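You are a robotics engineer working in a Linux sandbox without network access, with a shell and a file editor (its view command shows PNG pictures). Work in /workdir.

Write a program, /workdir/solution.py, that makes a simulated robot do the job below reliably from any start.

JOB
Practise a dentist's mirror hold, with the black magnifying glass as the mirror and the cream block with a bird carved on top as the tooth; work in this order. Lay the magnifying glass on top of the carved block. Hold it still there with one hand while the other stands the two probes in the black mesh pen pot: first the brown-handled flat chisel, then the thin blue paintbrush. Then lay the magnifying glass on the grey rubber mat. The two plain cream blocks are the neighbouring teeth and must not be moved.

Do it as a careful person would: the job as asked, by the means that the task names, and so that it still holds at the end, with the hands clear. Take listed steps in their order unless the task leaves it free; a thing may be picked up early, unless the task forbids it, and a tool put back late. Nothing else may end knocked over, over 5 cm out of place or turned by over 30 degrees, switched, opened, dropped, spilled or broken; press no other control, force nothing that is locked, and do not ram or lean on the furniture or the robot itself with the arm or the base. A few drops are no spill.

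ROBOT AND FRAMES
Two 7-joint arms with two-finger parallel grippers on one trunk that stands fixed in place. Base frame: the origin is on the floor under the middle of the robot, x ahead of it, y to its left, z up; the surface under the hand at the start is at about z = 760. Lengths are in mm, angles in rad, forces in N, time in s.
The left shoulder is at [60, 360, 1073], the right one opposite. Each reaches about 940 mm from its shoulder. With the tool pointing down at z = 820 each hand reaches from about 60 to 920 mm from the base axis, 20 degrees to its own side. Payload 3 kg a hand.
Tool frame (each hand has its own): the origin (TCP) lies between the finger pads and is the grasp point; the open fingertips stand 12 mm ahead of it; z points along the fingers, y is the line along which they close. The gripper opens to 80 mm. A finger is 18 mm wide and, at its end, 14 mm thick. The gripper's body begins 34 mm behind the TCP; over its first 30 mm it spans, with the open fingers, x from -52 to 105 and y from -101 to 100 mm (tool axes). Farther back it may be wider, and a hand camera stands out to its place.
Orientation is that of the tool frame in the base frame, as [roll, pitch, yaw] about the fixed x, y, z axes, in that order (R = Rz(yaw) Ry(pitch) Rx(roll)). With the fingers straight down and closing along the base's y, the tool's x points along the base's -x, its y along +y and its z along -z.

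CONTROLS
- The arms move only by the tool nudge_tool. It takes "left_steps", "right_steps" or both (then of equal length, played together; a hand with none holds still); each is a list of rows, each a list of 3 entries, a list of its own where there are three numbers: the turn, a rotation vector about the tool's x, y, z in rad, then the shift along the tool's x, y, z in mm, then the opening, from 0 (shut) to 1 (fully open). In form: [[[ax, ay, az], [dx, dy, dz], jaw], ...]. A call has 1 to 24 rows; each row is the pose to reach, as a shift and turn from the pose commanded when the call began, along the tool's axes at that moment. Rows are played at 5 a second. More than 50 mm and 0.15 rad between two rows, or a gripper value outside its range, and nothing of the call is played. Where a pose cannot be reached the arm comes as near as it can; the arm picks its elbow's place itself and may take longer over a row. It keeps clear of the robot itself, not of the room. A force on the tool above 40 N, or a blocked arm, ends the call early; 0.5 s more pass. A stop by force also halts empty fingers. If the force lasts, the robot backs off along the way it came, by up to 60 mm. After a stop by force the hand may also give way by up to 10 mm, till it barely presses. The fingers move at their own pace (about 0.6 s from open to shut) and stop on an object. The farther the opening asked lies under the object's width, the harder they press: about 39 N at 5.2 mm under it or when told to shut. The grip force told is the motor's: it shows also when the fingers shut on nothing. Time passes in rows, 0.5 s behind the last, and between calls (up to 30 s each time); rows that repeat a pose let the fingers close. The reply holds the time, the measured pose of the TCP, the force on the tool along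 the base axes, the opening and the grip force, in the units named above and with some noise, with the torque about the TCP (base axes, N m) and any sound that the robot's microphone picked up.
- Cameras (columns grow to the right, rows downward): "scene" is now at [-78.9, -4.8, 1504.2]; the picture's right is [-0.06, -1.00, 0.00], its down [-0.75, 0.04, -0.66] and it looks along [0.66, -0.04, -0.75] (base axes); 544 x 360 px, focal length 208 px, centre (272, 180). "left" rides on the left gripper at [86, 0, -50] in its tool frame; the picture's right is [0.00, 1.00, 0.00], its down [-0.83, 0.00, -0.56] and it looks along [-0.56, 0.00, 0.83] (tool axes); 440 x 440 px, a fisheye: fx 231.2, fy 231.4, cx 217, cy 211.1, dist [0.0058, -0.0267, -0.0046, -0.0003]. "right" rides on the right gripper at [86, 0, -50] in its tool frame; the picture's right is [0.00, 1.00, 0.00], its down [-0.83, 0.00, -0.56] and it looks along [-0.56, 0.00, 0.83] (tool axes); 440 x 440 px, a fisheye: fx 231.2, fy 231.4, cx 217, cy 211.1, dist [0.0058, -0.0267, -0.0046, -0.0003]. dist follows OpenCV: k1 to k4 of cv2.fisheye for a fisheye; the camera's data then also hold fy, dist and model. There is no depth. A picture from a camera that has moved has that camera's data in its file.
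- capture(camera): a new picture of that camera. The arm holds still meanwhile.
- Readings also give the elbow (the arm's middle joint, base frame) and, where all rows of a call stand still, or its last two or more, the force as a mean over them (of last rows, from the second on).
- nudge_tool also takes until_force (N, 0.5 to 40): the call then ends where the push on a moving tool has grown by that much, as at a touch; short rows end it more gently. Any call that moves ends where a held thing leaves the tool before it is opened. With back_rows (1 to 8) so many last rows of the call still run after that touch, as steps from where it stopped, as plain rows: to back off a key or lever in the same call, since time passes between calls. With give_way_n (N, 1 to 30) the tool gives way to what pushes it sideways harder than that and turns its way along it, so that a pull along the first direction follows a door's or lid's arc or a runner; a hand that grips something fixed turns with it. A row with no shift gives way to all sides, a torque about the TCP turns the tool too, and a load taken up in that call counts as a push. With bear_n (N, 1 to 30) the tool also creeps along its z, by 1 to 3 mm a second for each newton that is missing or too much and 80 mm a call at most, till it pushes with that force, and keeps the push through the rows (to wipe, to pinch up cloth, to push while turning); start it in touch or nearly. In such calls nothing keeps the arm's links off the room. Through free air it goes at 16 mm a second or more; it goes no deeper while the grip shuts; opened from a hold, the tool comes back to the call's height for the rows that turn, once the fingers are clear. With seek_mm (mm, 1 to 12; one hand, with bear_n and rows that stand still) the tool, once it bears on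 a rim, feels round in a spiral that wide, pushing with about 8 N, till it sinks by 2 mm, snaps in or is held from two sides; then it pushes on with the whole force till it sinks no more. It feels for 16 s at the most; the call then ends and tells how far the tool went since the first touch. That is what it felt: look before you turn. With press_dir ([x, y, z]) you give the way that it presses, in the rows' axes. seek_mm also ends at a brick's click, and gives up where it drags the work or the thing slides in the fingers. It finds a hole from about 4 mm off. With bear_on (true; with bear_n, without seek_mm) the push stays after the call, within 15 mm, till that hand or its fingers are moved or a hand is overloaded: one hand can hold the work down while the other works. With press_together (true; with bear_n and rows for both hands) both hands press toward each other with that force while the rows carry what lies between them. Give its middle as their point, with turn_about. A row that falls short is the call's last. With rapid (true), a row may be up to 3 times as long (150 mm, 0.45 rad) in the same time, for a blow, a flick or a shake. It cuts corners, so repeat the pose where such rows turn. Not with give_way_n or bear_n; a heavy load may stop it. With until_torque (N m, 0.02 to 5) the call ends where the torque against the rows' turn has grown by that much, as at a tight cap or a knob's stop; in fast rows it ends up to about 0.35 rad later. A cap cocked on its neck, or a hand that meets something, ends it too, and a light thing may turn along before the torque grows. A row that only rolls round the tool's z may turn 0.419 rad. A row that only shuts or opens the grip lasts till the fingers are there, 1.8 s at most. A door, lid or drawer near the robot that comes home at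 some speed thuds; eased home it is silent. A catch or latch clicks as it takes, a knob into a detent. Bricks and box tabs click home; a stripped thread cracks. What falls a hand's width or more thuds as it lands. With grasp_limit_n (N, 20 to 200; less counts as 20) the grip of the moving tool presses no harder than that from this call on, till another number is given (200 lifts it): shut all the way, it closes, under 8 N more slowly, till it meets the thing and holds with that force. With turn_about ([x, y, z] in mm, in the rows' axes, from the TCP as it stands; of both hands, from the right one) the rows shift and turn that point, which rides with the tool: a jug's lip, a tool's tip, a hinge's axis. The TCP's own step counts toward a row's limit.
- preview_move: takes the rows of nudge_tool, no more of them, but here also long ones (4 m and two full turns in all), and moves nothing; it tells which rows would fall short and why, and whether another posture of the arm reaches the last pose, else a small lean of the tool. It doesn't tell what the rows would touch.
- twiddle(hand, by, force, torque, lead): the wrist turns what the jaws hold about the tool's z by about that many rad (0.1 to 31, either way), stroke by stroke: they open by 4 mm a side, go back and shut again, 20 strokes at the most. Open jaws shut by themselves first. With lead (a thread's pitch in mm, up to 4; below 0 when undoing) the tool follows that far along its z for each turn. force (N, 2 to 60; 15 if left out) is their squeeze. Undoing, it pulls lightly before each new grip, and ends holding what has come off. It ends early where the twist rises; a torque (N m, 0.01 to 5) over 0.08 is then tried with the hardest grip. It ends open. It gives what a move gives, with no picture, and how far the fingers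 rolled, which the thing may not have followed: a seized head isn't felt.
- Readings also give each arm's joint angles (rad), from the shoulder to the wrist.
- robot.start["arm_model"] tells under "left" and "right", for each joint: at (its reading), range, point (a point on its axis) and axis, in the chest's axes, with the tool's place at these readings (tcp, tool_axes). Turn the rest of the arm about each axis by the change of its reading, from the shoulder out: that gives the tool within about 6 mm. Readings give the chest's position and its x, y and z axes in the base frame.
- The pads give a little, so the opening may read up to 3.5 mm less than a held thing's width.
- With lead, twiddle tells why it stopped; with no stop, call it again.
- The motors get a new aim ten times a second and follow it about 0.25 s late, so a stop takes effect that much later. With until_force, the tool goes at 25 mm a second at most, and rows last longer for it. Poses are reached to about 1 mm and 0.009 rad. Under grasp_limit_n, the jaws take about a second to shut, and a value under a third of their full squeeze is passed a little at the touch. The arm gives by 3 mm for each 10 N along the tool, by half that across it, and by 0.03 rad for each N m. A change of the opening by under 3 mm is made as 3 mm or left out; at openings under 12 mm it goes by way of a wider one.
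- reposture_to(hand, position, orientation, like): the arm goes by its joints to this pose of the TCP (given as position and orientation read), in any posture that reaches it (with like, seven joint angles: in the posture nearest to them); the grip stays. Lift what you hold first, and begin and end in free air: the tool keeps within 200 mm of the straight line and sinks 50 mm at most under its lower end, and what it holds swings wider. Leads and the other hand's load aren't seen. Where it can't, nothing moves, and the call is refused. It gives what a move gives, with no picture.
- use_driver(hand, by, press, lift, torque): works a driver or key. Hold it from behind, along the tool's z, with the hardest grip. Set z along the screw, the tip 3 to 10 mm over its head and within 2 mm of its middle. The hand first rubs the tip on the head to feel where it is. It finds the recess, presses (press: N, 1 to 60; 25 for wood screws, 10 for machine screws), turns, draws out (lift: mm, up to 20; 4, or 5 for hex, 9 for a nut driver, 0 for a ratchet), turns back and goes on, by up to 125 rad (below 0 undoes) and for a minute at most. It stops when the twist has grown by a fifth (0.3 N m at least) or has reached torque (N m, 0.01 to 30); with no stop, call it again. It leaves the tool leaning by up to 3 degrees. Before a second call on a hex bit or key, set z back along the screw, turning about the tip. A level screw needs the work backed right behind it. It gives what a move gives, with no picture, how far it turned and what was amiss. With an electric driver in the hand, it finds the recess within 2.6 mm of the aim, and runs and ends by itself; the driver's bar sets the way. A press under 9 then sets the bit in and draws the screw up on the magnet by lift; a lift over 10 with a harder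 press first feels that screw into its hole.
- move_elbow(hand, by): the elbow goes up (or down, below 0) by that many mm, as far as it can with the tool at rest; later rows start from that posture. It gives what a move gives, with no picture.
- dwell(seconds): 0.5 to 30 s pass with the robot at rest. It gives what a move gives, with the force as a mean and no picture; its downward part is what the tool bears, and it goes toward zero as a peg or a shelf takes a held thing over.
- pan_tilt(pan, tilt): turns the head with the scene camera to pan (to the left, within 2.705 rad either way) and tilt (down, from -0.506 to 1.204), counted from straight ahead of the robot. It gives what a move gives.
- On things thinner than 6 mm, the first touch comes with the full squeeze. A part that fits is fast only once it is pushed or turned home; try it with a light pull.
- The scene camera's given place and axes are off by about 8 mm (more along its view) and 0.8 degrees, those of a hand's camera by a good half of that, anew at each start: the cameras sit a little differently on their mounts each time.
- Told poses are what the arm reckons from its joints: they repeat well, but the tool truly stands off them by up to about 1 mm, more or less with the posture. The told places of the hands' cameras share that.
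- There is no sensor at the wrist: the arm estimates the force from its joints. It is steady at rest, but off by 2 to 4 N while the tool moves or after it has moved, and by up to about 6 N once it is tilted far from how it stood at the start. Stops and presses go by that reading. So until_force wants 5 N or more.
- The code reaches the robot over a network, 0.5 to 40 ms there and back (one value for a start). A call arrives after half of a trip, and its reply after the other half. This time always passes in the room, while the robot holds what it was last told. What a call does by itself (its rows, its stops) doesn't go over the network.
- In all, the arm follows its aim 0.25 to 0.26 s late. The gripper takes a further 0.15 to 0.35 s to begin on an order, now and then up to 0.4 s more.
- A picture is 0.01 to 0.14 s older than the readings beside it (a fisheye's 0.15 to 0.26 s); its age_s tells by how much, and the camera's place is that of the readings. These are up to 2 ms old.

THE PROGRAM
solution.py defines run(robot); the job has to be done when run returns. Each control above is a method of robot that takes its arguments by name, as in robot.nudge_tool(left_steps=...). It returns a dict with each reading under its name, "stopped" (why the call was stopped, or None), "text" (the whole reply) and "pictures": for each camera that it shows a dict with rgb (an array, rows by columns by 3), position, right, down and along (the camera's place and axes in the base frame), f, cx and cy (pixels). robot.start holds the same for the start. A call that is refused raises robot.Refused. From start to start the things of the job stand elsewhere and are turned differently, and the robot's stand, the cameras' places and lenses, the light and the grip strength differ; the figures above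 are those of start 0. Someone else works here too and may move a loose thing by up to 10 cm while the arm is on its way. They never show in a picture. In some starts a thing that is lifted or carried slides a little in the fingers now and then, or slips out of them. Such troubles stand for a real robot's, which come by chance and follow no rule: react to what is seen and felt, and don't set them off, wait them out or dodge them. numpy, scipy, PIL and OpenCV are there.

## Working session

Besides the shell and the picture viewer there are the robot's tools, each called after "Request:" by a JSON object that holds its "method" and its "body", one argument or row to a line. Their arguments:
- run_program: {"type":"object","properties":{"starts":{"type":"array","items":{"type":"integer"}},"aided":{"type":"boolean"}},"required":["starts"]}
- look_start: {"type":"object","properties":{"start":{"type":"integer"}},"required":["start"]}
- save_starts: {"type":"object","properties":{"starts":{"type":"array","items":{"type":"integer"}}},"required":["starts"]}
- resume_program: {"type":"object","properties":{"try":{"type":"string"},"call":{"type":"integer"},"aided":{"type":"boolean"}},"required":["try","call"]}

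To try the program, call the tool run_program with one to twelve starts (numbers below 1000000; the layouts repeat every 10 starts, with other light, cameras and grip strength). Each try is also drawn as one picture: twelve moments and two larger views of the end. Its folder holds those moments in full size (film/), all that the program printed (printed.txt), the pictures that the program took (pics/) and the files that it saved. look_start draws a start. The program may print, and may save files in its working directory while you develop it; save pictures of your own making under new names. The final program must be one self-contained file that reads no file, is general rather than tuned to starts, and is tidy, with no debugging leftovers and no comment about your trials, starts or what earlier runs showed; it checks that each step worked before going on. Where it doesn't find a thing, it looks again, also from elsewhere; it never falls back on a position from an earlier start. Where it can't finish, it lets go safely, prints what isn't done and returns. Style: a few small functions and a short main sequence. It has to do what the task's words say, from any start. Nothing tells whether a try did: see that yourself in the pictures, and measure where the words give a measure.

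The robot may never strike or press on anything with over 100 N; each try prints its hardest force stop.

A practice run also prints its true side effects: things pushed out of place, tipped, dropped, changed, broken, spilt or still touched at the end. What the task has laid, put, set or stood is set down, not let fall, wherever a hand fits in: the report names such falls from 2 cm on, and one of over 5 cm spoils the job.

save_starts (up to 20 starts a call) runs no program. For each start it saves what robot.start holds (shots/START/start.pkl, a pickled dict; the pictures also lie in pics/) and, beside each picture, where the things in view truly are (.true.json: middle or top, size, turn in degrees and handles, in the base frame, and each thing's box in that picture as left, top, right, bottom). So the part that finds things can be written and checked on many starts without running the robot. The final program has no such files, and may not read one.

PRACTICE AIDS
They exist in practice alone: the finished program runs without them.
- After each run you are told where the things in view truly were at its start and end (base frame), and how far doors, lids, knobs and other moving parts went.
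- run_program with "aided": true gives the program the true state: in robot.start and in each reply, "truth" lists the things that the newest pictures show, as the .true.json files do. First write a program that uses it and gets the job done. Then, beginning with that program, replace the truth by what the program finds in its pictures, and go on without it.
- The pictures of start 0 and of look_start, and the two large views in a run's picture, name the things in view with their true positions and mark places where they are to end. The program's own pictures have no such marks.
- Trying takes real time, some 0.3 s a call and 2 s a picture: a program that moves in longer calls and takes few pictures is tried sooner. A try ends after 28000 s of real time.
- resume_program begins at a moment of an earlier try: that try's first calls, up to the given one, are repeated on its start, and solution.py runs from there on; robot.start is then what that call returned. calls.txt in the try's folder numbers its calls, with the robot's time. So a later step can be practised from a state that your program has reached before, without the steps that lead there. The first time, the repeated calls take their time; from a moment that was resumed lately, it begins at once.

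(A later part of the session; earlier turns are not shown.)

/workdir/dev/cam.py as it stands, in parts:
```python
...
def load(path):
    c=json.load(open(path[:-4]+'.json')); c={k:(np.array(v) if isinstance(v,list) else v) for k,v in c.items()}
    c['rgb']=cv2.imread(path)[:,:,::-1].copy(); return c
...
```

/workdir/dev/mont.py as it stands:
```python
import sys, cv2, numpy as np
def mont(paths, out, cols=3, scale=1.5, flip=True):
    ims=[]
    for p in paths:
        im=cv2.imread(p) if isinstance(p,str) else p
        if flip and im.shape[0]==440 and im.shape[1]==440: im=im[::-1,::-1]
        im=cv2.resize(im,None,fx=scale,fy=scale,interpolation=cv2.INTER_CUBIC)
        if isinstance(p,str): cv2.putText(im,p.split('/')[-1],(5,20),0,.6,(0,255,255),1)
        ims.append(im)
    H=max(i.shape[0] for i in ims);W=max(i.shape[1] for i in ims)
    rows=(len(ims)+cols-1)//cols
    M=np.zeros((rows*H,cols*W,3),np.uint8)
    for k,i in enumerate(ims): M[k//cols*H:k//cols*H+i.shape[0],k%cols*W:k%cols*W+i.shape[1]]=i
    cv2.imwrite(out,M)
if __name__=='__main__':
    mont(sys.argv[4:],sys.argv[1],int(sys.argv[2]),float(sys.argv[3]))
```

```bash
cd /workdir; cat > dev/showlog.py <<'E'
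import sys,pickle,re,cv2,numpy as np
sys.path.insert(0,'/workdir/dev')
from mont import mont
def show(items,out,cols=4,scale=1.05):
    ims=[]
    for run,pat,n in items:
        L=[e for e in pickle.load(open(f'/workdir/runs/{run}/log.pkl','rb')) if re.fullmatch(pat,e['tag']+'/'+e['cam'])]
        e=L[n]; im=e['pic']['rgb'][:,:,::-1]
        im=(im[::-1,::-1] if e['cam']!='scene' else im[:,52:492]).copy()
        cv2.putText(im,run[-6:]+' '+e['tag'],(5,15),0,.5,(0,255,255),1); ims.append(im)
    mont(ims,out,cols,scale,flip=False)
E
python3 -c "
import sys; sys.path.insert(0,'dev')
from showlog import *
a,b,c,d=['006_start%d'%i for i in range(4)]
show([(d,'lifted glass/.*',0),(d,'over tooth.*',-1),(a,'over tooth.*',0),(a,'over mat.*',0),
(b,'lifted chisel.*',0),(b,'over pot chisel/left',0),(b,'at rim chisel.*',0),(b,'floor chisel.*',0),
(c,'lifted chisel.*',0),(c,'over pot chisel/left',0),(c,'at rim chisel.*',0),(b,'at rim brush.*',0)],'v/a.png')"
```

```text
(no output)
```

View /workdir/v/a.png

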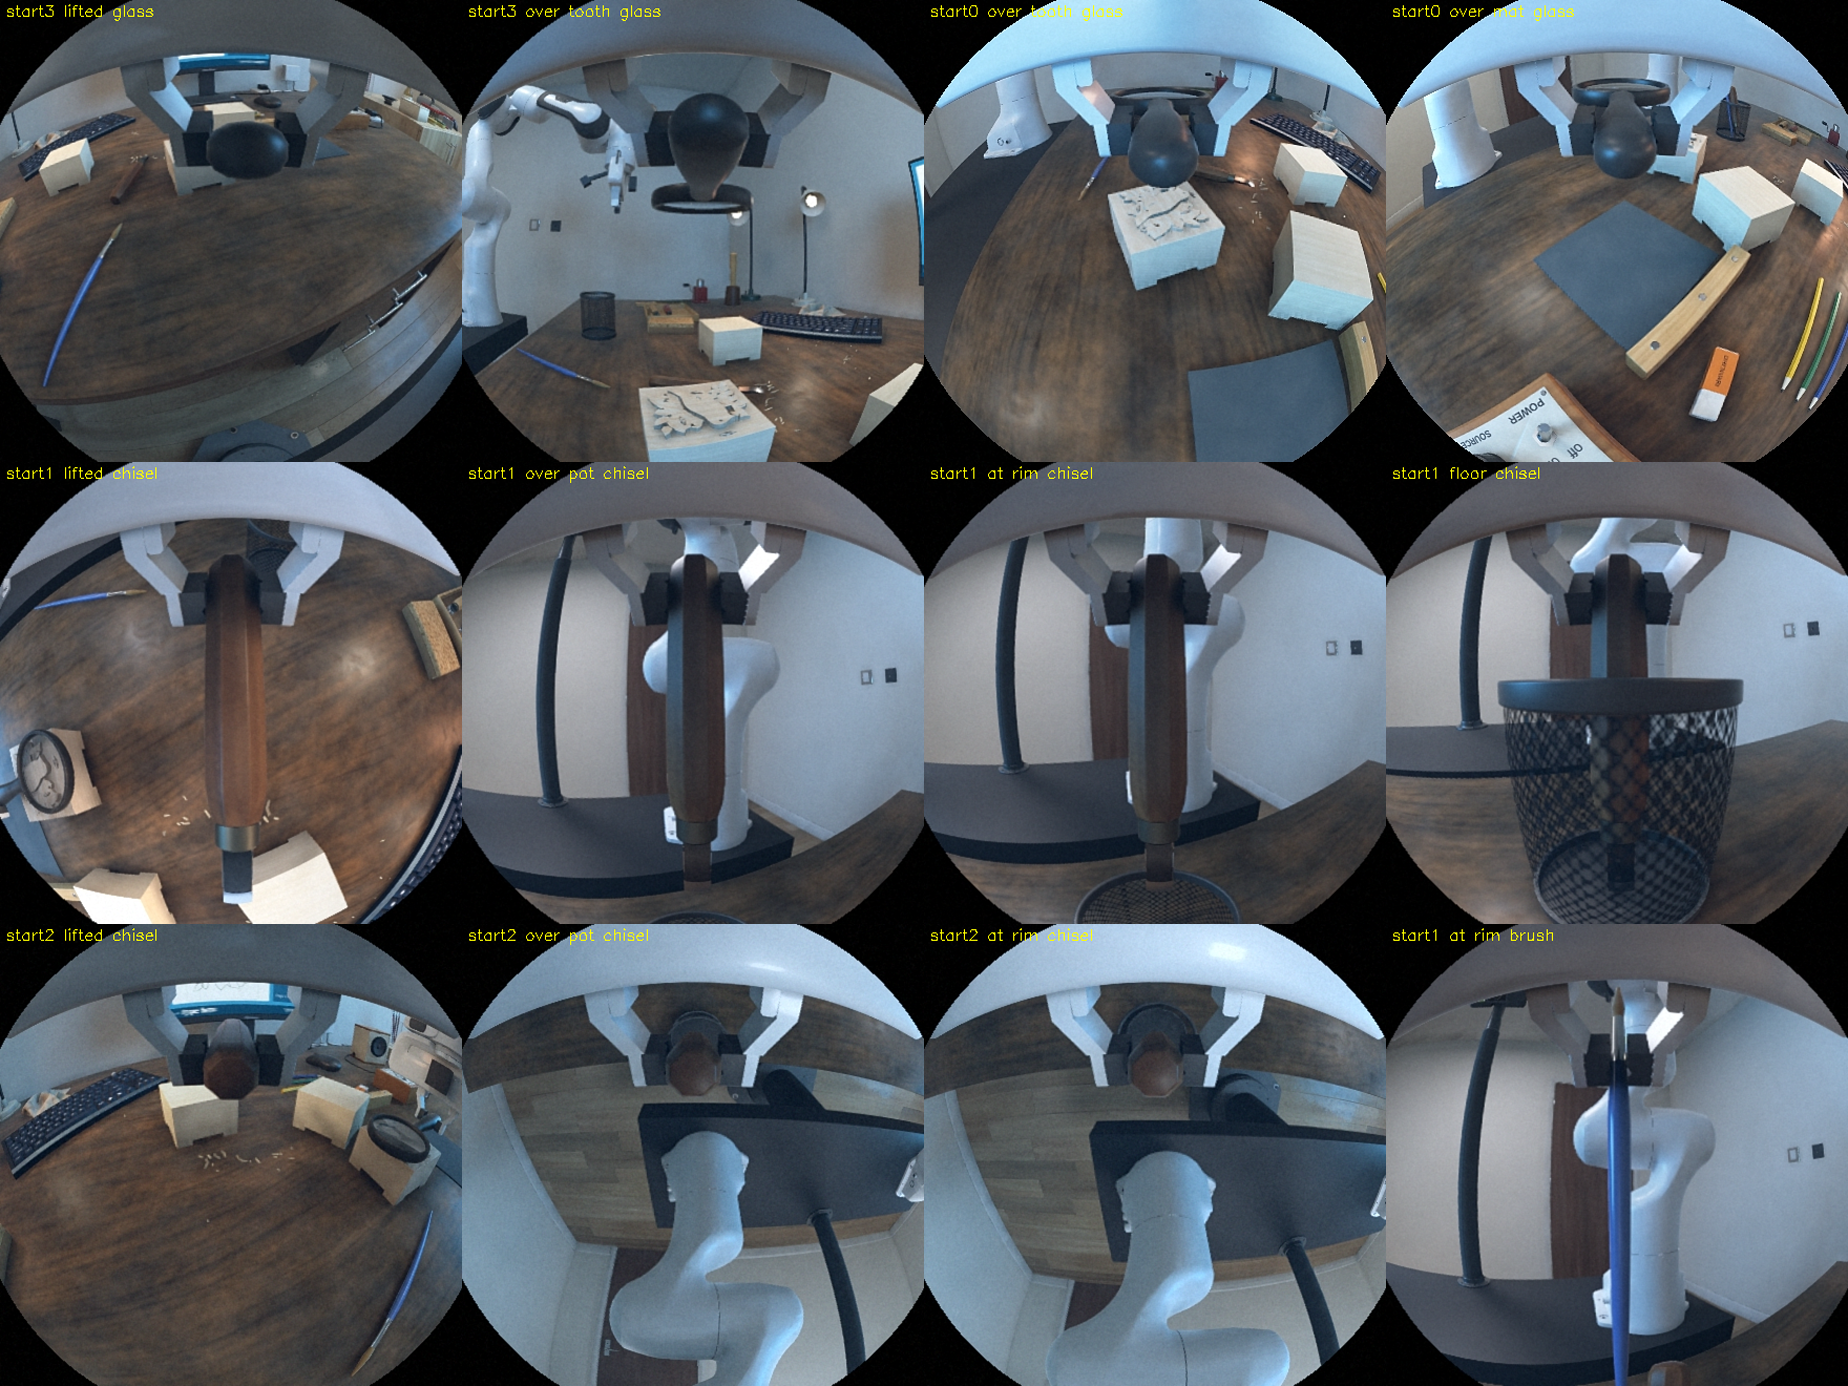

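```bash
cd /workdir && ls && ls dev runs && cat dev/p_motion.py
```

```text
dev
pics
runs
shots
solution.py
start0
t1.py
t2.py
t3.py
t4.py
t5.py
t6.py
t7.py
v
dev:
base0.py
cam.py
mont.py
p_aided.py
p_motion.py
showlog.py

runs:
002_start0
003_start1
004_start0
005_start0
006_start0
006_start1
006_start2
006_start3
import numpy as np
import cv2
from itertools import product
from scipy.spatial import cKDTree
from scipy.spatial.transform import Rotation, Slerp

DESK = 760.0
TRAVEL = DESK + 155
DEG = np.pi / 180


class Failed(Exception):
    """A step that could not be brought off."""


def frame(position, turn=np.eye(3)):
    pose = np.eye(4)
    pose[:3, :3], pose[:3, 3] = turn, position
    return pose


def flat(x, y, z, yaw=0.0):
    return frame([x, y, z], Rotation.from_euler("z", yaw).as_matrix())


def hand_turn(heading, lean=0.0, roll=0.0):
    """Fingers down with the camera facing `heading`; `lean` points the fingers that way too."""
    return Rotation.from_euler("ZXY", [heading, roll, np.pi - lean]).as_matrix()


def raised(pose, height):
    return frame(pose[:3, 3] + [0, 0, height], pose[:3, :3])


def place(pose, points):
    return np.asarray(points, float) @ pose[:3, :3].T + pose[:3, 3]


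def box(xs, ys, zs, step=8):
    """Points on the faces of a box."""
    axes = [np.linspace(a, b, int((b - a) / step) + 2) for a, b in (xs, ys, zs)]
    points = np.stack(np.meshgrid(*axes), -1).reshape(-1, 3)
    return points[((points == points.min(0)) | (points == points.max(0))).any(1)]


def tube(radius, zs, x=0.0):
    return np.array([[x + radius * np.cos(a), radius * np.sin(a), z]
                     for a in np.linspace(0, 2 * np.pi, 32) for z in np.linspace(*zs, int((zs[1] - zs[0]) / 8) + 2)])


PALM = np.vstack([box((-23, 23), (-101, 101), (-100, -34)), box((-53, -23), (-19, 19), (-82, -42)),
                  place(frame([95, 0, -63], Rotation.from_euler("y", -0.6).as_matrix()), box(*[(-16, 16)] * 3)),
                  tube(46, (-250, -100))])
SHAPES = {"block": box((-45, 45), (-45, 45), (0, 62)), "pot": tube(40, (0, 98)),
          "glass": np.vstack([tube(42, (0, 18), 53), box((-95, 12), (-11, 11), (0, 18))]),
          "chisel": box((-75, 75), (-10, 10), (0, 21)), "brush": box((-112, 112), (-4, 4), (0, 9)),
          "mat": box((-75, 75), (-75, 75), (0, 3), 75)}


def fingers(opening):
    one = np.vstack([box((-9, 9), (0, 14), (-8, 12)), box((-10, 10), (8, 27), (-34, -8))]) + [0, opening / 2, 0]
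    return np.vstack([one, one * [1, -1, 1]])


class Arm:
    """One arm: its readings, its kinematics and its moves."""

    def __init__(self, robot, side):
        self.robot, self.side, self.sign = robot, side, 1 if side == "left" else -1
        self.reply, self.jaw = robot.start, 1.0
        model = robot.start["arm_model"][side]
        chest = frame(robot.start["chest position"], np.array(robot.start["chest axes"]).T)
        self.at, self.limits = np.array(model["at"]), np.array(model["range"])
        self.points = place(chest, model["point"])
        self.axes = np.array(model["axis"]) @ chest[:3, :3].T
        self.axes /= np.linalg.norm(self.axes, axis=1, keepdims=True)
        self.tool = chest @ frame(model["tcp"], Rotation.from_matrix(np.array(model["tool_axes"]).T).as_matrix())

    def read(self, name):
        return np.array(self.reply[f"{self.side}_{name}"], float)

    @property
    def pose(self):
        return frame(self.read("position"), Rotation.from_euler("xyz", self.read("orientation")).as_matrix())

    @property
    def width(self):
        return float(self.read("gripper_width"))

    def forward(self, joints):
        """Tool poses, joint points and joint axes for rows of joint angles."""
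        motion = np.tile(np.eye(4), (len(joints), 1, 1))
        points, axes = [], []
        for point, axis, angle in zip(self.points, self.axes, (joints - self.at).T):
            points.append(motion[:, :3, :3] @ point + motion[:, :3, 3])
            axes.append(motion[:, :3, :3] @ axis)
            step = np.tile(np.eye(4), (len(joints), 1, 1))
            step[:, :3, :3] = Rotation.from_rotvec(angle[:, None] * axis).as_matrix()
            step[:, :3, 3] = point - step[:, :3, :3] @ point
            motion = motion @ step
        return motion @ self.tool, np.stack(points, 1), np.stack(axes, 1)

    def solve(self, goals, joints):
        """Elbow-up joint angles for the goals, and how strained each posture is (inf: out of reach)."""
        low, high = self.limits.T
        for turn in range(60):
            poses, points, axes = self.forward(joints)
            miss = np.hstack([(goals[:, :3, 3] - poses[:, :3, 3]) / 400,
                              Rotation.from_matrix(goals[:, :3, :3] @ poses[:, :3, :3].transpose(0, 2, 1)).as_rotvec()])
            jacobian = np.concatenate([np.cross(axes, poses[:, None, :3, 3] - points) / 400, axes], 2)
            inverse = jacobian @ np.linalg.inv(jacobian.transpose(0, 2, 1) @ jacobian + 1e-3 * np.eye(6))
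            crowding = np.maximum(low + 0.35 - joints, 0) - np.maximum(joints - high + 0.35, 0)
            ease = (crowding - joints * [0, 0, 0.15, 0, 0, 0, 0]) * (turn < 52)
            rest = miss - np.einsum("nij,ni->nj", jacobian, ease)
            step = ease + np.einsum("nij,nj->ni", inverse, rest)
            joints = np.clip(joints + step / np.maximum(1, 3 * np.abs(step).max(1, keepdims=True)), low, high)
        strain = 30 * (crowding ** 2).sum(1) + (np.maximum(1250 - points[:, 3, 2], 0) / 100) ** 2 + 4 * np.maximum(np.abs(joints[:, 4]) - 1.5, 0)
        fits = (np.abs(miss).max(1) < 0.005) & (np.minimum(joints - low, high - joints).min(1) > 0.04)
        return joints, np.where(fits, strain, np.inf)

    def bones(self, joints):
        """Points along the upper arm, forearm and wrist."""
        poses, points, _ = self.forward(joints)
        wrist = poses[:, :3, 3] - 207 * poses[:, :3, 2]
        chain = np.stack([points[:, 3], points[:, 4], wrist, poses[:, :3, 3] - 120 * poses[:, :3, 2]], 1)
        return np.concatenate([chain[:, :-1] * (1 - k) + chain[:, 1:] * k for k in np.linspace(0, 1, 6)], 1)

    def over(self, pose, load):
        """The pose lifted to the travel level, and drawn outward where it lies close to the shoulder."""
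        out = pose[:2, 3] - self.points[0, :2]
        reach = np.linalg.norm(out)
        return frame(pose[:3, 3] + [*(out / reach * max(0, 320 - reach) * 0.7), max(0, TRAVEL - lowest(pose, load))], pose[:3, :3])

    def route(self, joints, load):
        """Poses that lead to a posture the way the joints would, never under the travel level."""
        start = self.solve(self.pose[None], self.read("joint angles")[None])[0][0]
        poses = self.forward(np.linspace(start, joints, 12))[0]
        return [raised(pose, max(0, TRAVEL - lowest(pose, load))) for pose in poses]

    def rows(self, poses):
        rows, last = [], np.zeros(3)
        for step in np.linalg.inv(self.pose) @ np.array(poses):
            turn = Rotation.from_matrix(step[:3, :3]).as_rotvec()
            if np.linalg.norm(turn - last) > np.pi:
                turn *= 1 - 2 * np.pi / np.linalg.norm(turn)
            rows.append([turn.tolist(), step[:3, 3].tolist(), self.jaw])
            last = turn
        return {f"{self.side}_steps": rows}

    def can(self, poses):
        text = self.robot.preview_move(**self.rows(poses))["text"]
        if "short" in text: print("   preview:", text[:250])
        return "short" not in text

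    def move(self, *poses, pace=36, **options):
        """Moves through the poses at `pace` mm a row; False where the move was stopped."""
        poses = np.array([self.pose, *poses])
        turns = Rotation.from_matrix(poses[:, :3, :3])
        legs = np.maximum(np.linalg.norm(np.diff(poses[:, :3, 3], axis=0), axis=1) / pace,
                          (turns[:-1].inv() * turns[1:]).magnitude() / 0.12)
        marks = np.cumsum([0, *(legs + 1e-3)])
        times = np.linspace(0, marks[-1], int(marks[-1]) + 2)[1:]
        path = [frame([np.interp(t, marks, axis) for axis in poses[:, :3, 3].T], turn)
                for t, turn in zip(times, Slerp(marks, turns)(times).as_matrix())]
        for first in range(0, len(path), 24):
            self.reply = self.robot.nudge_tool(**self.rows(path[first:first + 24]), **options)
            if self.reply["stopped"] or "out of reach" in self.reply["text"]:
                return False
        return True

    def grip(self, opening):
        self.jaw = opening / 80
        self.reply = self.robot.nudge_tool(**self.rows([self.pose] * 2))


def lowest(pose, load):
    return place(pose, np.vstack([PALM, fingers(50), load]))[:, 2].min()


def choose(arm, other, options, obstacles, opening, load=np.empty((0, 3)), debug=False):
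    """The best of the (cost, pose) options that the arm reaches from above, clear of everything, and the way there."""
    poses = np.array([pose for _, pose in options])
    tree = cKDTree(np.vstack([obstacles, place(other.pose, PALM)]))
    hand = np.vstack([PALM, fingers(opening), load])
    gaps = np.array([min(tree.query(place(pose, hand), distance_upper_bound=30)[0].min(),
                         place(pose, PALM)[:, 2].min() - DESK + 8, 30) for pose in poses])
    costs = np.array([cost for cost, _ in options]) + np.where(gaps < 7, np.inf, ((30 - gaps) / 8) ** 2)
    seeds = np.array([[0, 0.3, 0, 2.5, twist, bend, roll] for twist, bend in ((0, 0.9),)
                      for roll in (-2.8, -0.8, 1.2)])
    seeds[:, 0] = -arm.sign * np.arctan2(*(poses[0, :2, 3] - arm.points[0, :2])[::-1])
    index = np.repeat(np.argsort(costs)[:150], len(seeds))
    joints, strain = arm.solve(poses[index], np.tile(seeds, (len(index) // len(seeds), 1)))
    hovers = np.array([arm.over(pose, load) for pose in poses])
    above, strain_above = arm.solve(hovers[index], joints)
    fixed = cKDTree(np.vstack([other.bones(other.read("joint angles")[None])[0],
                               [[*arm.points[0, :2], z] for z in range(760, 1100, 40)]]))
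    room = fixed.query(np.concatenate([arm.bones(joints), arm.bones(above)], 1))[0].min(1)
    total = (costs[index] + strain + strain_above + (np.maximum(200 - room, 0) / 30) ** 2
             + 0.15 * np.abs(above - arm.read("joint angles")).sum(1) + np.abs(above - joints).max(1) ** 2)
    for _ in range(12):
        k = np.argmin(total)
        if not np.isfinite(total[k]):
            break
        route = arm.route(above[k], load) + [hovers[index[k]]]
        if debug:
            print(f"  choose: total {total[k]:.2f} gap {gaps[index[k]]:.0f} strain {strain[k]:.2f} {strain_above[k]:.2f} room {room[k]:.0f} q {joints[k].round(2)} dq {np.abs(above - joints)[k].max():.2f}")
        if arm.can(route + [raised(poses[index[k]], 35), poses[index[k]]]):
            return index[k], route
        total[(index == index[k]) & (np.abs(above - above[k]).max(1) < 0.5)] = np.inf
    raise Failed("no clear pose is within reach")
```

```bash
cd /workdir && cat dev/p_aided.py && cat dev/cam.py dev/mont.py dev/showlog.py && nproc && free -g && python -c "import cv2,scipy,numpy;print(cv2.__version__,scipy.__version__,numpy.__version__)"; pip list 2>/dev/null | head -50
```

```text
import pickle
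KEY={'magnifying glass':'glass','carved bird block':'tooth','flat chisel':'chisel','pen pot':'pot','art brush':'brush','rubber carving mat':'mat','plain basswood block':'block'}
SHAPES={k:v-[0,0,v[:,2].max()/2] for k,v in SHAPES.items()}
SHAPES['tooth']=SHAPES['block']
LOG=[]
GRASPS = {"glass": ((-58, -48, -68), 1, 54, (10, 0, 20, -10, -20, -28)),
          "chisel": ((-54, -48), 1, 50, (25, 33, 15, 5)),
          "brush": ((48, 33, 18), -1, 40, (20, 30, 10, 0, -10))}
class Lost(Failed): pass
def yaw_of(T): return np.arctan2(T[1,0],T[0,0])

class Job:
    def __init__(s, robot):
        s.robot=robot; s.L=Arm(robot,'left'); s.R=Arm(robot,'right'); s.things={}; s.extra={}; s.held={}
        s.note(robot.start,'')
    def note(s, r, tag):
        bl=sorted([t for t in r['truth'] if KEY.get(t['name'])=='block'],key=lambda t:t['centre'][1])
        for t in r['truth']:
            k=KEY.get(t['name'])
            if k:
                if k=='block':
                    if len(bl)<2: continue
                    k='block%d'%bl.index(t)
                tilt=t['tilt']; H=t['foot_top_z'][1]-t['foot_top_z'][0]
                T=flat(*t['centre'],t['yaw']*DEG)
                if k=='chisel' and H>100: T=T@frame([0,0,0],Rotation.from_euler('Y',tilt*DEG).as_matrix())
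                if k in s.things and k not in s.held and np.linalg.norm(T[:3,3]-s.things[k][:3,3])>4: print('   ** moved',k,tag,s.extra[k]['centre'],s.extra[k]['yaw'],'->',t['centre'],t['yaw'],t['tilt'],t['foot_top_z'],'L',s.L.pose[:3,3].round(),'R',s.R.pose[:3,3].round())
                s.things[k]=T; s.extra[k]=t
    def snap(s, cam, tag):
        r=s.robot.capture(camera=cam); s.note(r,tag)
        LOG.append(dict(tag=tag,cam=cam,pic=r['pictures'][cam],truth=r['truth'],left=s.L.pose,right=s.R.pose,lw=s.L.width,rw=s.R.width,held=dict(s.held),time=max(s.L.reply['time'],s.R.reply['time'])))
        return r
    def obstacles(s,*skip):
        return np.vstack([place(T,SHAPES[n.rstrip('01')]) for n,T in s.things.items() if n not in skip])
    def inhand(s,arm,name,tag):
        r=s.snap(arm.side,tag+' '+name); t=s.extra[name]
        c=place(np.linalg.inv(arm.pose),t['centre']); d=c-s.held[name][:3,3] if name in s.held else c*0
        print(f"   {tag} {name} t={arm.reply['time']} w={arm.width} dev {d.round(1)} {'SLID' if np.abs(d).max()>3 else ''} c {t['centre']} yaw {t['yaw']} tilt {t['tilt']}")
        if name in s.held and np.abs(d).max()>3 and arm.width>3:
            h=s.held[name].copy(); ax=c*[1,0,1]-[0,0,3]; ax/=np.linalg.norm(ax); ax*=np.sign(ax@h[:3,0])
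            h[:3,3]=c; h[:3,0]=ax; h[:3,2]=np.cross(ax,h[:3,1]); s.held[name]=h
    def go(s,arm,tag,*poses,**kw):
        ok=arm.move(*poses,**kw)
        extra=[l for l in arm.reply['text'].split('\n') if not l.startswith(('time','left_','right_','chest','head','left joints','right joints','stops so far'))]
        if extra and not (tag=='touch' and 'as much as was asked' in extra[0]): print('   !!',tag,arm.reply['time'],str(extra)[:170])
        if arm.jaw==0 and arm.width<2:
            print('   LOST at',arm.pose[:3,3].round()); raise Lost()
        return ok
    def options(s,name,keep=False):
        along,toward,opening,leans=GRASPS[name]
        T=s.things[name]; opts=[];desc=[]
        floor=T[2,3]-SHAPES[name][:,2].max()
        for a,side,lean,skew in product(along,(1,-1),leans,(0,) if keep else (0,-12,12,-24,24)):
            turn=hand_turn(yaw_of(T)+skew*DEG+(0 if side*toward>0 else np.pi),side*lean*DEG)
            p=place(T,[a,0,0]); p[2]=max(floor,DESK)+1-(fingers(opening)@turn.T)[:,2].min()
            opts.append((abs(a-along[0])/15+abs(lean-leans[0])/12+(skew/16)**2+(side<0)*(3 if name=='glass' else SIDE),frame(p,turn))); desc.append((a,side,lean,skew))
        return opts,desc
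    def take(s,arm,other,name,keep=False):
        along,toward,opening,leans=GRASPS[name]
        for attempt in range(5):
            T=s.things[name]; opts,desc=s.options(name,keep)
            k,q=choose(arm,other,opts,s.obstacles(name),opening,debug=True); G=opts[k][1]; print(' take',name,desc[k])
            arm.jaw=1.0
            s.go(arm,'transit',*q)
            s.snap(arm.side,'hover '+name)
            if np.abs(s.things[name]-T)[:3,3].max()>3: continue
            s.go(arm,'low',raised(G,45))
            s.snap(arm.side,'low '+name)
            if np.abs(s.things[name]-T)[:3,3].max()>3: s.go(arm,'up',q[-1]); continue
            arm.jaw=opening/80
            s.go(arm,'lower',raised(G,25),raised(G,4),pace=12)
            s.go(arm,'touch',raised(G,-0.3),pace=1.2,until_force=6)
            s.snap(arm.side,'down '+name)
            arm.grip(0)
            a,side,lean,skew=desc[k]
            if arm.width>3:
                s.held[name]=np.linalg.inv(arm.pose)@T@flat(a,0,0,skew*DEG)@flat(-a,0,0)
                s.inhand(arm,name,'gripped'); return
            arm.grip(opening); s.go(arm,'up',raised(G,40),q[-1])
        raise Failed('take')
    def lift(s,arm,name):
        s.go(arm,'lift',raised(arm.pose,35),arm.over(arm.pose,place(s.held[name],SHAPES[name])))
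        s.inhand(arm,name,'lifted')
    def lay(s,arm,other,name,target,spots):
        for attempt in range(4):
            T=s.things.get(target); held=s.held[name]
            opts=[(c,P@np.linalg.inv(held)) for c,P in spots(T)]
            k,q=choose(arm,other,opts,s.obstacles(name,target),50,load=place(held,SHAPES[name]),debug=True); G=opts[k][1]
            s.go(arm,'transit',*q); s.inhand(arm,name,f'over {target}')
            if target and np.abs(s.things[target]-T)[:3,3].max()>3 or s.held[name] is not held: continue
            s.go(arm,'low',raised(G,25)); s.inhand(arm,name,f'low over {target}')
            if target and np.abs(s.things[target]-T)[:3,3].max()>3 or s.held[name] is not held: s.go(arm,'up',q[-1]); continue
            break
        s.go(arm,'touch',raised(G,-5),pace=2,until_force=5); print('   touch at',(arm.pose[:3,3]-G[:3,3]).round(1))
        s.inhand(arm,name,f'touched {target}')
        arm.grip(54); del s.held[name]
        s.go(arm,'up',raised(arm.pose,35),q[-1]); arm.grip(80); s.inhand(arm,name,f'laid {target}')
    def stand(s,name):
        arm,other=s.L,s.R
        along,toward,opening,leans=GRASPS[name]
        half=SHAPES[name][:,0].max()
        for attempt in range(4):
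            T=s.things['pot']; opts=[];desc=[]; held=s.held[name]
            spots=[(0,0)] if name=='chisel' else [(22*np.cos(b),22*np.sin(b)) for b in np.arange(8)*np.pi/4]
            for h,lam,spot in product(range(0,360,20),(8,0),spots):
                P=frame(T[:3,3]+[*spot,0],Rotation.from_euler('ZY',[h*DEG,toward*(90-lam)*DEG]).as_matrix())@frame([toward*(46-half),0,0])
                opts.append(((lam==0)*.5,P@np.linalg.inv(held))); desc.append((h,lam,spot,-toward*P[:3,0]))
            k,q=choose(arm,other,opts,s.obstacles(name),opening,load=place(held,SHAPES[name]*[1,.2,.2]),debug=True); G=opts[k][1]; print(' stand',name,desc[k][:2],np.round(desc[k][2])); axis=desc[k][3]
            up=lambda d: frame(G[:3,3]+d*axis,G[:3,:3])
            s.go(arm,'transit',*q); s.inhand(arm,name,'over pot'); s.snap('scene','over pot '+name)
            if np.abs(s.things['pot']-T)[:3,3].max()>3 or s.held[name] is not held: continue
            s.go(arm,'rim',up(110)); s.inhand(arm,name,'at rim')
            if np.abs(s.things['pot']-T)[:3,3].max()>3 or s.held[name] is not held: s.go(arm,'up',q[-1]); continue
            break
        s.go(arm,'touch',up(10),pace=5,until_force=5)
        s.go(arm,'touch',up(-8),pace=1.5,until_force=5); print('   touch at',(arm.pose[:3,3]-G[:3,3]).round(1))
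        s.inhand(arm,name,'floor')
        arm.grip(opening); del s.held[name]
        s.go(arm,'back',arm.pose@frame([0,0,-60])); s.go(arm,'up',raised(arm.pose,120)); s.inhand(arm,name,'left')
        p=s.things['pot'][:3,3]; h=np.arctan2(*(p-arm.points[0])[1::-1])
        k,q=choose(arm,other,[(abs(d),frame(p+[*(40*np.array([np.cos(h+d),np.sin(h+d)])),230],hand_turn(h+d,-.3))) for d in (0,.7,-.7,1.5,-1.5)],s.obstacles(),80)
        arm.jaw=1; s.go(arm,'check',*q[:-1],raised(q[-1],110)); s.inhand(arm,name,'check'); s.snap('scene','stood '+name)
    def bring(s,arm,other,name,put):
        for attempt in range(5):
            try:
                if name not in s.held: s.take(arm,other,name)
                s.lift(arm,name); put(); return
            except Lost:
                s.held.pop(name); arm.grip(80); arm.move(raised(arm.pose,max(0,1030-arm.pose[2,3]))); s.snap(arm.side,'lost '+name); s.snap('scene','lost '+name); print('   lies',s.extra[name])
        raise Failed('bring')
    def park(s,arm):
        k,q=choose(arm,s.R if arm is s.L else s.L,[(0,frame([470,arm.sign*400,1080],hand_turn(0)))],s.obstacles(),80)
        arm.move(*q[:-1],frame([470,arm.sign*400,1080],hand_turn(0)),pace=45)
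    def reach(s,arm,other,name):
        r=min(np.linalg.norm(place(s.things[name],[a,0,0])[:2]-arm.points[0,:2]) for a in GRASPS[name][0][:1])
        if r<240:
            print('FETCH',name,r); s.park(arm); T=s.things[name]
            spots=lambda _:[(np.hypot(x-T[0,3],y-T[1,3])/100+abs(h)/3,flat(x,y,T[2,3],yaw_of(T)+h)) for x in (330,380) for y in (arm.sign*50,arm.sign*120,-arm.sign*20) for h in (0,.5,-.5,1,-1)]
            s.bring(other,arm,name,lambda:s.lay(other,arm,name,None,spots)); s.park(other)

def run(robot):
    global SIDE
    j=Job(robot); SIDE=2*(int(robot.start['left_position'][0]*10)%3-1)
    try:
        for arm in (j.L,j.R):
            arm.move(frame([400,arm.sign*250,1120],hand_turn(0)),pace=45)
        j.snap('left','survey'); j.snap('right','survey')
        j.L.move(frame([400,330,1150],hand_turn(0,-.55)),pace=45);j.R.move(frame([400,-330,1150],hand_turn(0,-.55)),pace=45)
        j.snap('left','survey2'); j.snap('right','survey2')
        j.L.move(frame([470,400,1080],hand_turn(0)),pace=45);j.R.move(frame([470,-400,1080],hand_turn(0)),pace=45)
        j.R.reply=robot.pan_tilt(pan=0.0,tilt=0.95); j.snap('scene','survey')
        for a in (j.L,j.R): a.grip(0); j.snap(a.side,'shut'); a.grip(80); j.snap(a.side,'open')
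        j.reach(j.L,j.R,'brush')
        j.bring(j.R,j.L,'glass',lambda:j.lay(j.R,j.L,'glass','tooth',lambda T:[(abs(h-90)/30,flat(*T[:2,3],830,h*DEG)@flat(-25,0,0)) for h in range(30,151,15)]))
        j.take(j.R,j.L,'glass',keep=True)
        for name in ('chisel','brush'):
            j.bring(j.L,j.R,name,lambda:j.stand(name)); j.inhand(j.R,'glass','holding')
        j.bring(j.R,j.L,'glass',lambda:j.lay(j.R,j.L,'glass','mat',lambda T:[(0,flat(*T[:2,3],772,yaw_of(T)+np.pi/4+k*np.pi/2)@flat(-4,0,0)) for k in range(4)]))
        j.snap('scene','end')
    except (Failed,robot.Refused) as e:
        print('FAILED',repr(e))
    finally:
        pickle.dump(LOG,open('log.pkl','wb'))
        print('.'*1500)
import json, numpy as np, cv2
def load(path):
    c=json.load(open(path[:-4]+'.json')); c={k:(np.array(v) if isinstance(v,list) else v) for k,v in c.items()}
    c['rgb']=cv2.imread(path)[:,:,::-1].copy(); return c
def project(c,P):
    d=(P-c['position'])@np.array([c['right'],c['down'],c['along']]).T
    r=np.hypot(d[...,0],d[...,1])+1e-9
    if 'dist' in c:
        t=np.arctan2(r,d[...,2]); k=c['dist']; s=t*(1+k[0]*t**2+k[1]*t**4+k[2]*t**6+k[3]*t**8)/r
        s=np.where(t<1.3,s,1e3)
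    else: s=1/np.maximum(d[...,2],1e-3)
    return np.stack([c['cx']+c['f']*s*d[...,0],c['cy']+c.get('fy',c['f'])*s*d[...,1]],-1)
def plane(c,o,u,v,ur,vr,res,grid=20):
    U,V=np.meshgrid(np.arange(*ur,res),np.arange(*vr,res))
    P=np.array(o)+U[...,None]*np.array(u)+V[...,None]*np.array(v)
    px=project(c,P).astype(np.float32)
    im=cv2.remap(c['rgb'],px[...,0],px[...,1],cv2.INTER_CUBIC)[:,:,::-1].copy()
    if grid:
        for a in range(int(np.ceil(ur[0]/grid))*grid,ur[1],grid):
            x=int((a-ur[0])/res); cv2.line(im,(x,0),(x,8),(0,255,255)); cv2.putText(im,str(a),(x-10,20),0,.35,(0,255,255))
            for b in range(int(np.ceil(vr[0]/grid))*grid,vr[1],grid): cv2.circle(im,(x,int((b-vr[0])/res)),1,(0,255,0),-1)
        for b in range(int(np.ceil(vr[0]/grid))*grid,vr[1],grid):
            cv2.putText(im,str(b),(0,int((b-vr[0])/res)+4),0,.35,(0,255,255))
    return im
import sys, cv2, numpy as np
def mont(paths, out, cols=3, scale=1.5, flip=True):
    ims=[]
    for p in paths:
        im=cv2.imread(p) if isinstance(p,str) else p
        if flip and im.shape[0]==440 and im.shape[1]==440: im=im[::-1,::-1]
        im=cv2.resize(im,None,fx=scale,fy=scale,interpolation=cv2.INTER_CUBIC)
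        if isinstance(p,str): cv2.putText(im,p.split('/')[-1],(5,20),0,.6,(0,255,255),1)
        ims.append(im)
    H=max(i.shape[0] for i in ims);W=max(i.shape[1] for i in ims)
    rows=(len(ims)+cols-1)//cols
    M=np.zeros((rows*H,cols*W,3),np.uint8)
    for k,i in enumerate(ims): M[k//cols*H:k//cols*H+i.shape[0],k%cols*W:k%cols*W+i.shape[1]]=i
    cv2.imwrite(out,M)
if __name__=='__main__':
    mont(sys.argv[4:],sys.argv[1],int(sys.argv[2]),float(sys.argv[3]))
import sys,pickle,re,cv2,numpy as np
sys.path.insert(0,'/workdir/dev')
from mont import mont
def show(items,out,cols=4,scale=1.05):
    ims=[]
    for run,pat,n in items:
        L=[e for e in pickle.load(open(f'/workdir/runs/{run}/log.pkl','rb')) if re.fullmatch(pat,e['tag']+'/'+e['cam'])]
        e=L[n]; im=e['pic']['rgb'][:,:,::-1]
        im=(im[::-1,::-1] if e['cam']!='scene' else im[:,52:492]).copy()
        cv2.putText(im,run[-6:]+' '+e['tag'],(5,15),0,.5,(0,255,255),1); ims.append(im)
    mont(ims,out,cols,scale,flip=False)
2
               total        used        free      shared  buff/cache   available
Mem:               3           0           3           0           0           3
Swap:              0           0           0
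4.12.0 1.16.1 2.3.5
```

```bash
cd /workdir && python - <<'E'
import pickle,sys
sys.path.insert(0,'dev')
L=pickle.load(open('runs/006_start0/log.pkl','rb'))
for e in L: print(e['tag'],e['cam'],round(e['time'],1), end=' | ')
print()
print({k:v for k,v in L[0]['pic'].items() if k!='rgb'})
for t in L[4]['truth']: print(t)
E
python -c "
import sys; sys.path.insert(0,'dev')
from showlog import show
show([('006_start0','survey/left',0),('006_start0','survey/right',0),('006_start0','survey2/left',0),('006_start0','survey2/right',0),('006_start2','survey/left',0),('006_start2','survey/right',0),('006_start2','survey2/left',0),('006_start2','survey2/right',0)],'v/a.png')"
```

```text
survey left 2.5 | survey right 2.5 | survey2 left 5.5 | survey2 right 5.5 | survey scene 9.9 | shut left 11.6 | open left 13.3 | shut right 14.9 | open right 16.6 | hover brush right 26.9 | low brush right 28.2 | down brush right 30.9 | gripped brush right 32.2 | lifted brush right 33.8 | over None brush right 35.8 | low over None brush right 37.2 | touched None brush right 40.9 | laid None brush right 45.5 | hover glass right 59.6 | low glass right 61.3 | down glass right 63.9 | gripped glass right 65.8 | lifted glass right 67.4 | over tooth glass right 71.6 | low over tooth glass right 72.6 | over tooth glass right 76.6 | over tooth glass right 79.7 | low over tooth glass right 80.6 | touched tooth glass right 84.7 | laid tooth glass right 88.4 | hover glass right 91.5 | low glass right 92.5 | down glass right 95.1 | gripped glass right 96.7 | hover chisel left 104.8 | low chisel left 106.2 | down chisel left 108.8 | gripped chisel left 110.3 | lost chisel left 114.6 | lost chisel scene 114.6 | hover chisel left 116.0 | low chisel left 117.4 | down chisel left 120.2 | gripped chisel left 122.1 |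 lifted chisel left 123.6 | over pot chisel left 126.7 | over pot chisel scene 126.7 | at rim chisel left 127.7 | floor chisel left 134.6 | left chisel left 138.2 | check chisel left 145.9 | stood chisel scene 145.9 | holding glass right 145.9 | hover brush left 148.8 | low brush left 150.2 | down brush left 152.8 | gripped brush left 154.4 | lost brush left 158.8 | lost brush scene 158.8 | hover brush left 160.3 | low brush left 161.5 | down brush left 164.2 | gripped brush left 165.7 | lifted brush left 167.3 | over pot brush left 172.9 | over pot brush scene 172.9 | at rim brush left 174.0 | floor brush left 180.8 | left brush left 184.7 | check brush left 192.2 | stood brush scene 192.2 | holding glass right 192.2 | lifted glass right 193.4 | over mat glass right 196.6 | low over mat glass right 198.1 | touched mat glass right 201.4 | laid mat glass right 205.6 | end scene 205.6 | 
{'position': array([ 314.2,  251.3, 1169.4]), 'right': array([6.e-04, 1.e+00, 8.e-04]), 'down': array([ 0.8267, -0.0009,  0.5627]), 'along': array([ 5.627e-01,  4.000e-04, -8.267e-01]), 'f': 231.2, 'cx': 217.0, 'cy': 211.1, 'fy': 231.4, 'dist': array([ 0.0058, -0.0267, -0.0046, -0.0003]), 'model': 'fisheye', 'age_s': 0.222}
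{'name': 'magnifying glass', 'centre': [379.0, -279.0, 769.0], 'size': [190.0, 83.0, 18.0], 'yaw': 96.0, 'tilt': 0, 'foot_top_z': [760.0, 778.0], 'handles': [[384.0, -326.0, 769.0]]}
{'name': 'carved bird block', 'centre': [433.0, -74.0, 791.0], 'size': [90.0, 90.0, 62.0], 'yaw': -70.0, 'tilt': 0, 'foot_top_z': [760.0, 822.0]}
{'name': 'flat chisel', 'centre': [509.0, 71.0, 771.0], 'size': [150.0, 21.0, 21.0], 'yaw': -25.0, 'tilt': 0, 'foot_top_z': [760.0, 781.0]}
{'name': 'pen pot', 'centre': [419.0, 201.0, 809.0], 'size': [80.0, 80.0, 98.0], 'yaw': -170.0, 'tilt': 0, 'foot_top_z': [760.0, 858.0]}
{'name': 'art brush', 'centre': [210.0, 317.0, 765.0], 'size': [225.0, 9.0, 10.0], 'yaw': -97.0, 'tilt': 0, 'foot_top_z': [760.0, 770.0]}
{'name': 'rubber carving mat', 'centre': [530.0, -285.0, 761.0], 'size': [150.0, 150.0, 3.0], 'yaw': -87.0, 'tilt': 0, 'foot_top_z': [760.0, 763.0]}
{'name': 'plain basswood block', 'centre': [680.0, 50.0, 791.0], 'size': [90.0, 90.0, 62.0], 'yaw': -90.0, 'tilt': 0, 'foot_top_z': [760.0, 822.0]}
{'name': 'plain basswood block', 'centre': [592.0, -141.0, 791.0], 'size': [90.0, 90.0, 62.0], 'yaw': -21.0, 'tilt': 0, 'foot_top_z': [760.0, 822.0]}
{'name': 'amplifier power switch', 'centre': [629.0, -439.0, 823.0], 'handles': [[629.0, -436.0, 830.0]], 'moves': 'turns', 'axis': [1.0, 0.0, 0.0], 'pivot': [629.0, -443.0, 813.0], 'now': -22.0, 'shut_open': [-22.0, 22.0]}
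{'name': 'sanding block', 'centre': [515.0, 385.0, 775.0], 'size': [110.0, 62.0, 30.0], 'yaw': -10.0, 'tilt': 0, 'foot_top_z': [760.0, 790.0]}
{'name': 'source knob', 'centre': [632.0, -489.0, 822.0], 'handles': [[632.0, -489.0, 824.0]], 'moves': 'turns', 'axis': [0.0, 0.0, -1.0], 'pivot': [632.0, -489.0, 813.0], 'now': 0.0, 'shut_open': [0.0, 70.0]}
{'name': 'wide gouge', 'centre': [490.0, 555.0, 776.0], 'size': [150.0, 21.0, 21.0], 'yaw': -88.0, 'tilt': 0, 'foot_top_z': [765.0, 786.0]}
{'name': 'volume knob', 'centre': [635.0, -545.0, 822.0], 'handles': [[635.0, -545.0, 824.0]], 'moves': 'turns', 'axis': [0.0, 0.0, -1.0], 'pivot': [635.0, -545.0, 813.0], 'now': 0.0, 'shut_open': [0.0, 270.0]}
{'name': 'narrow gouge', 'centre': [532.0, 555.0, 776.0], 'size': [150.0, 21.0, 21.0], 'yaw': -92.0, 'tilt': 0, 'foot_top_z': [765.0, 786.0]}
{'name': 'tool tray', 'centre': [535.0, 555.0, 771.0], 'size': [185.0, 150.0, 22.0], 'yaw': -90.0, 'tilt': 0, 'foot_top_z': [760.0, 782.0]}
{'name': 'amplifier', 'centre': [650.0, -500.0, 787.0], 'size': [170.0, 110.0, 55.0], 'yaw': -90.0, 'tilt': 0, 'foot_top_z': [760.0, 815.0]}
```

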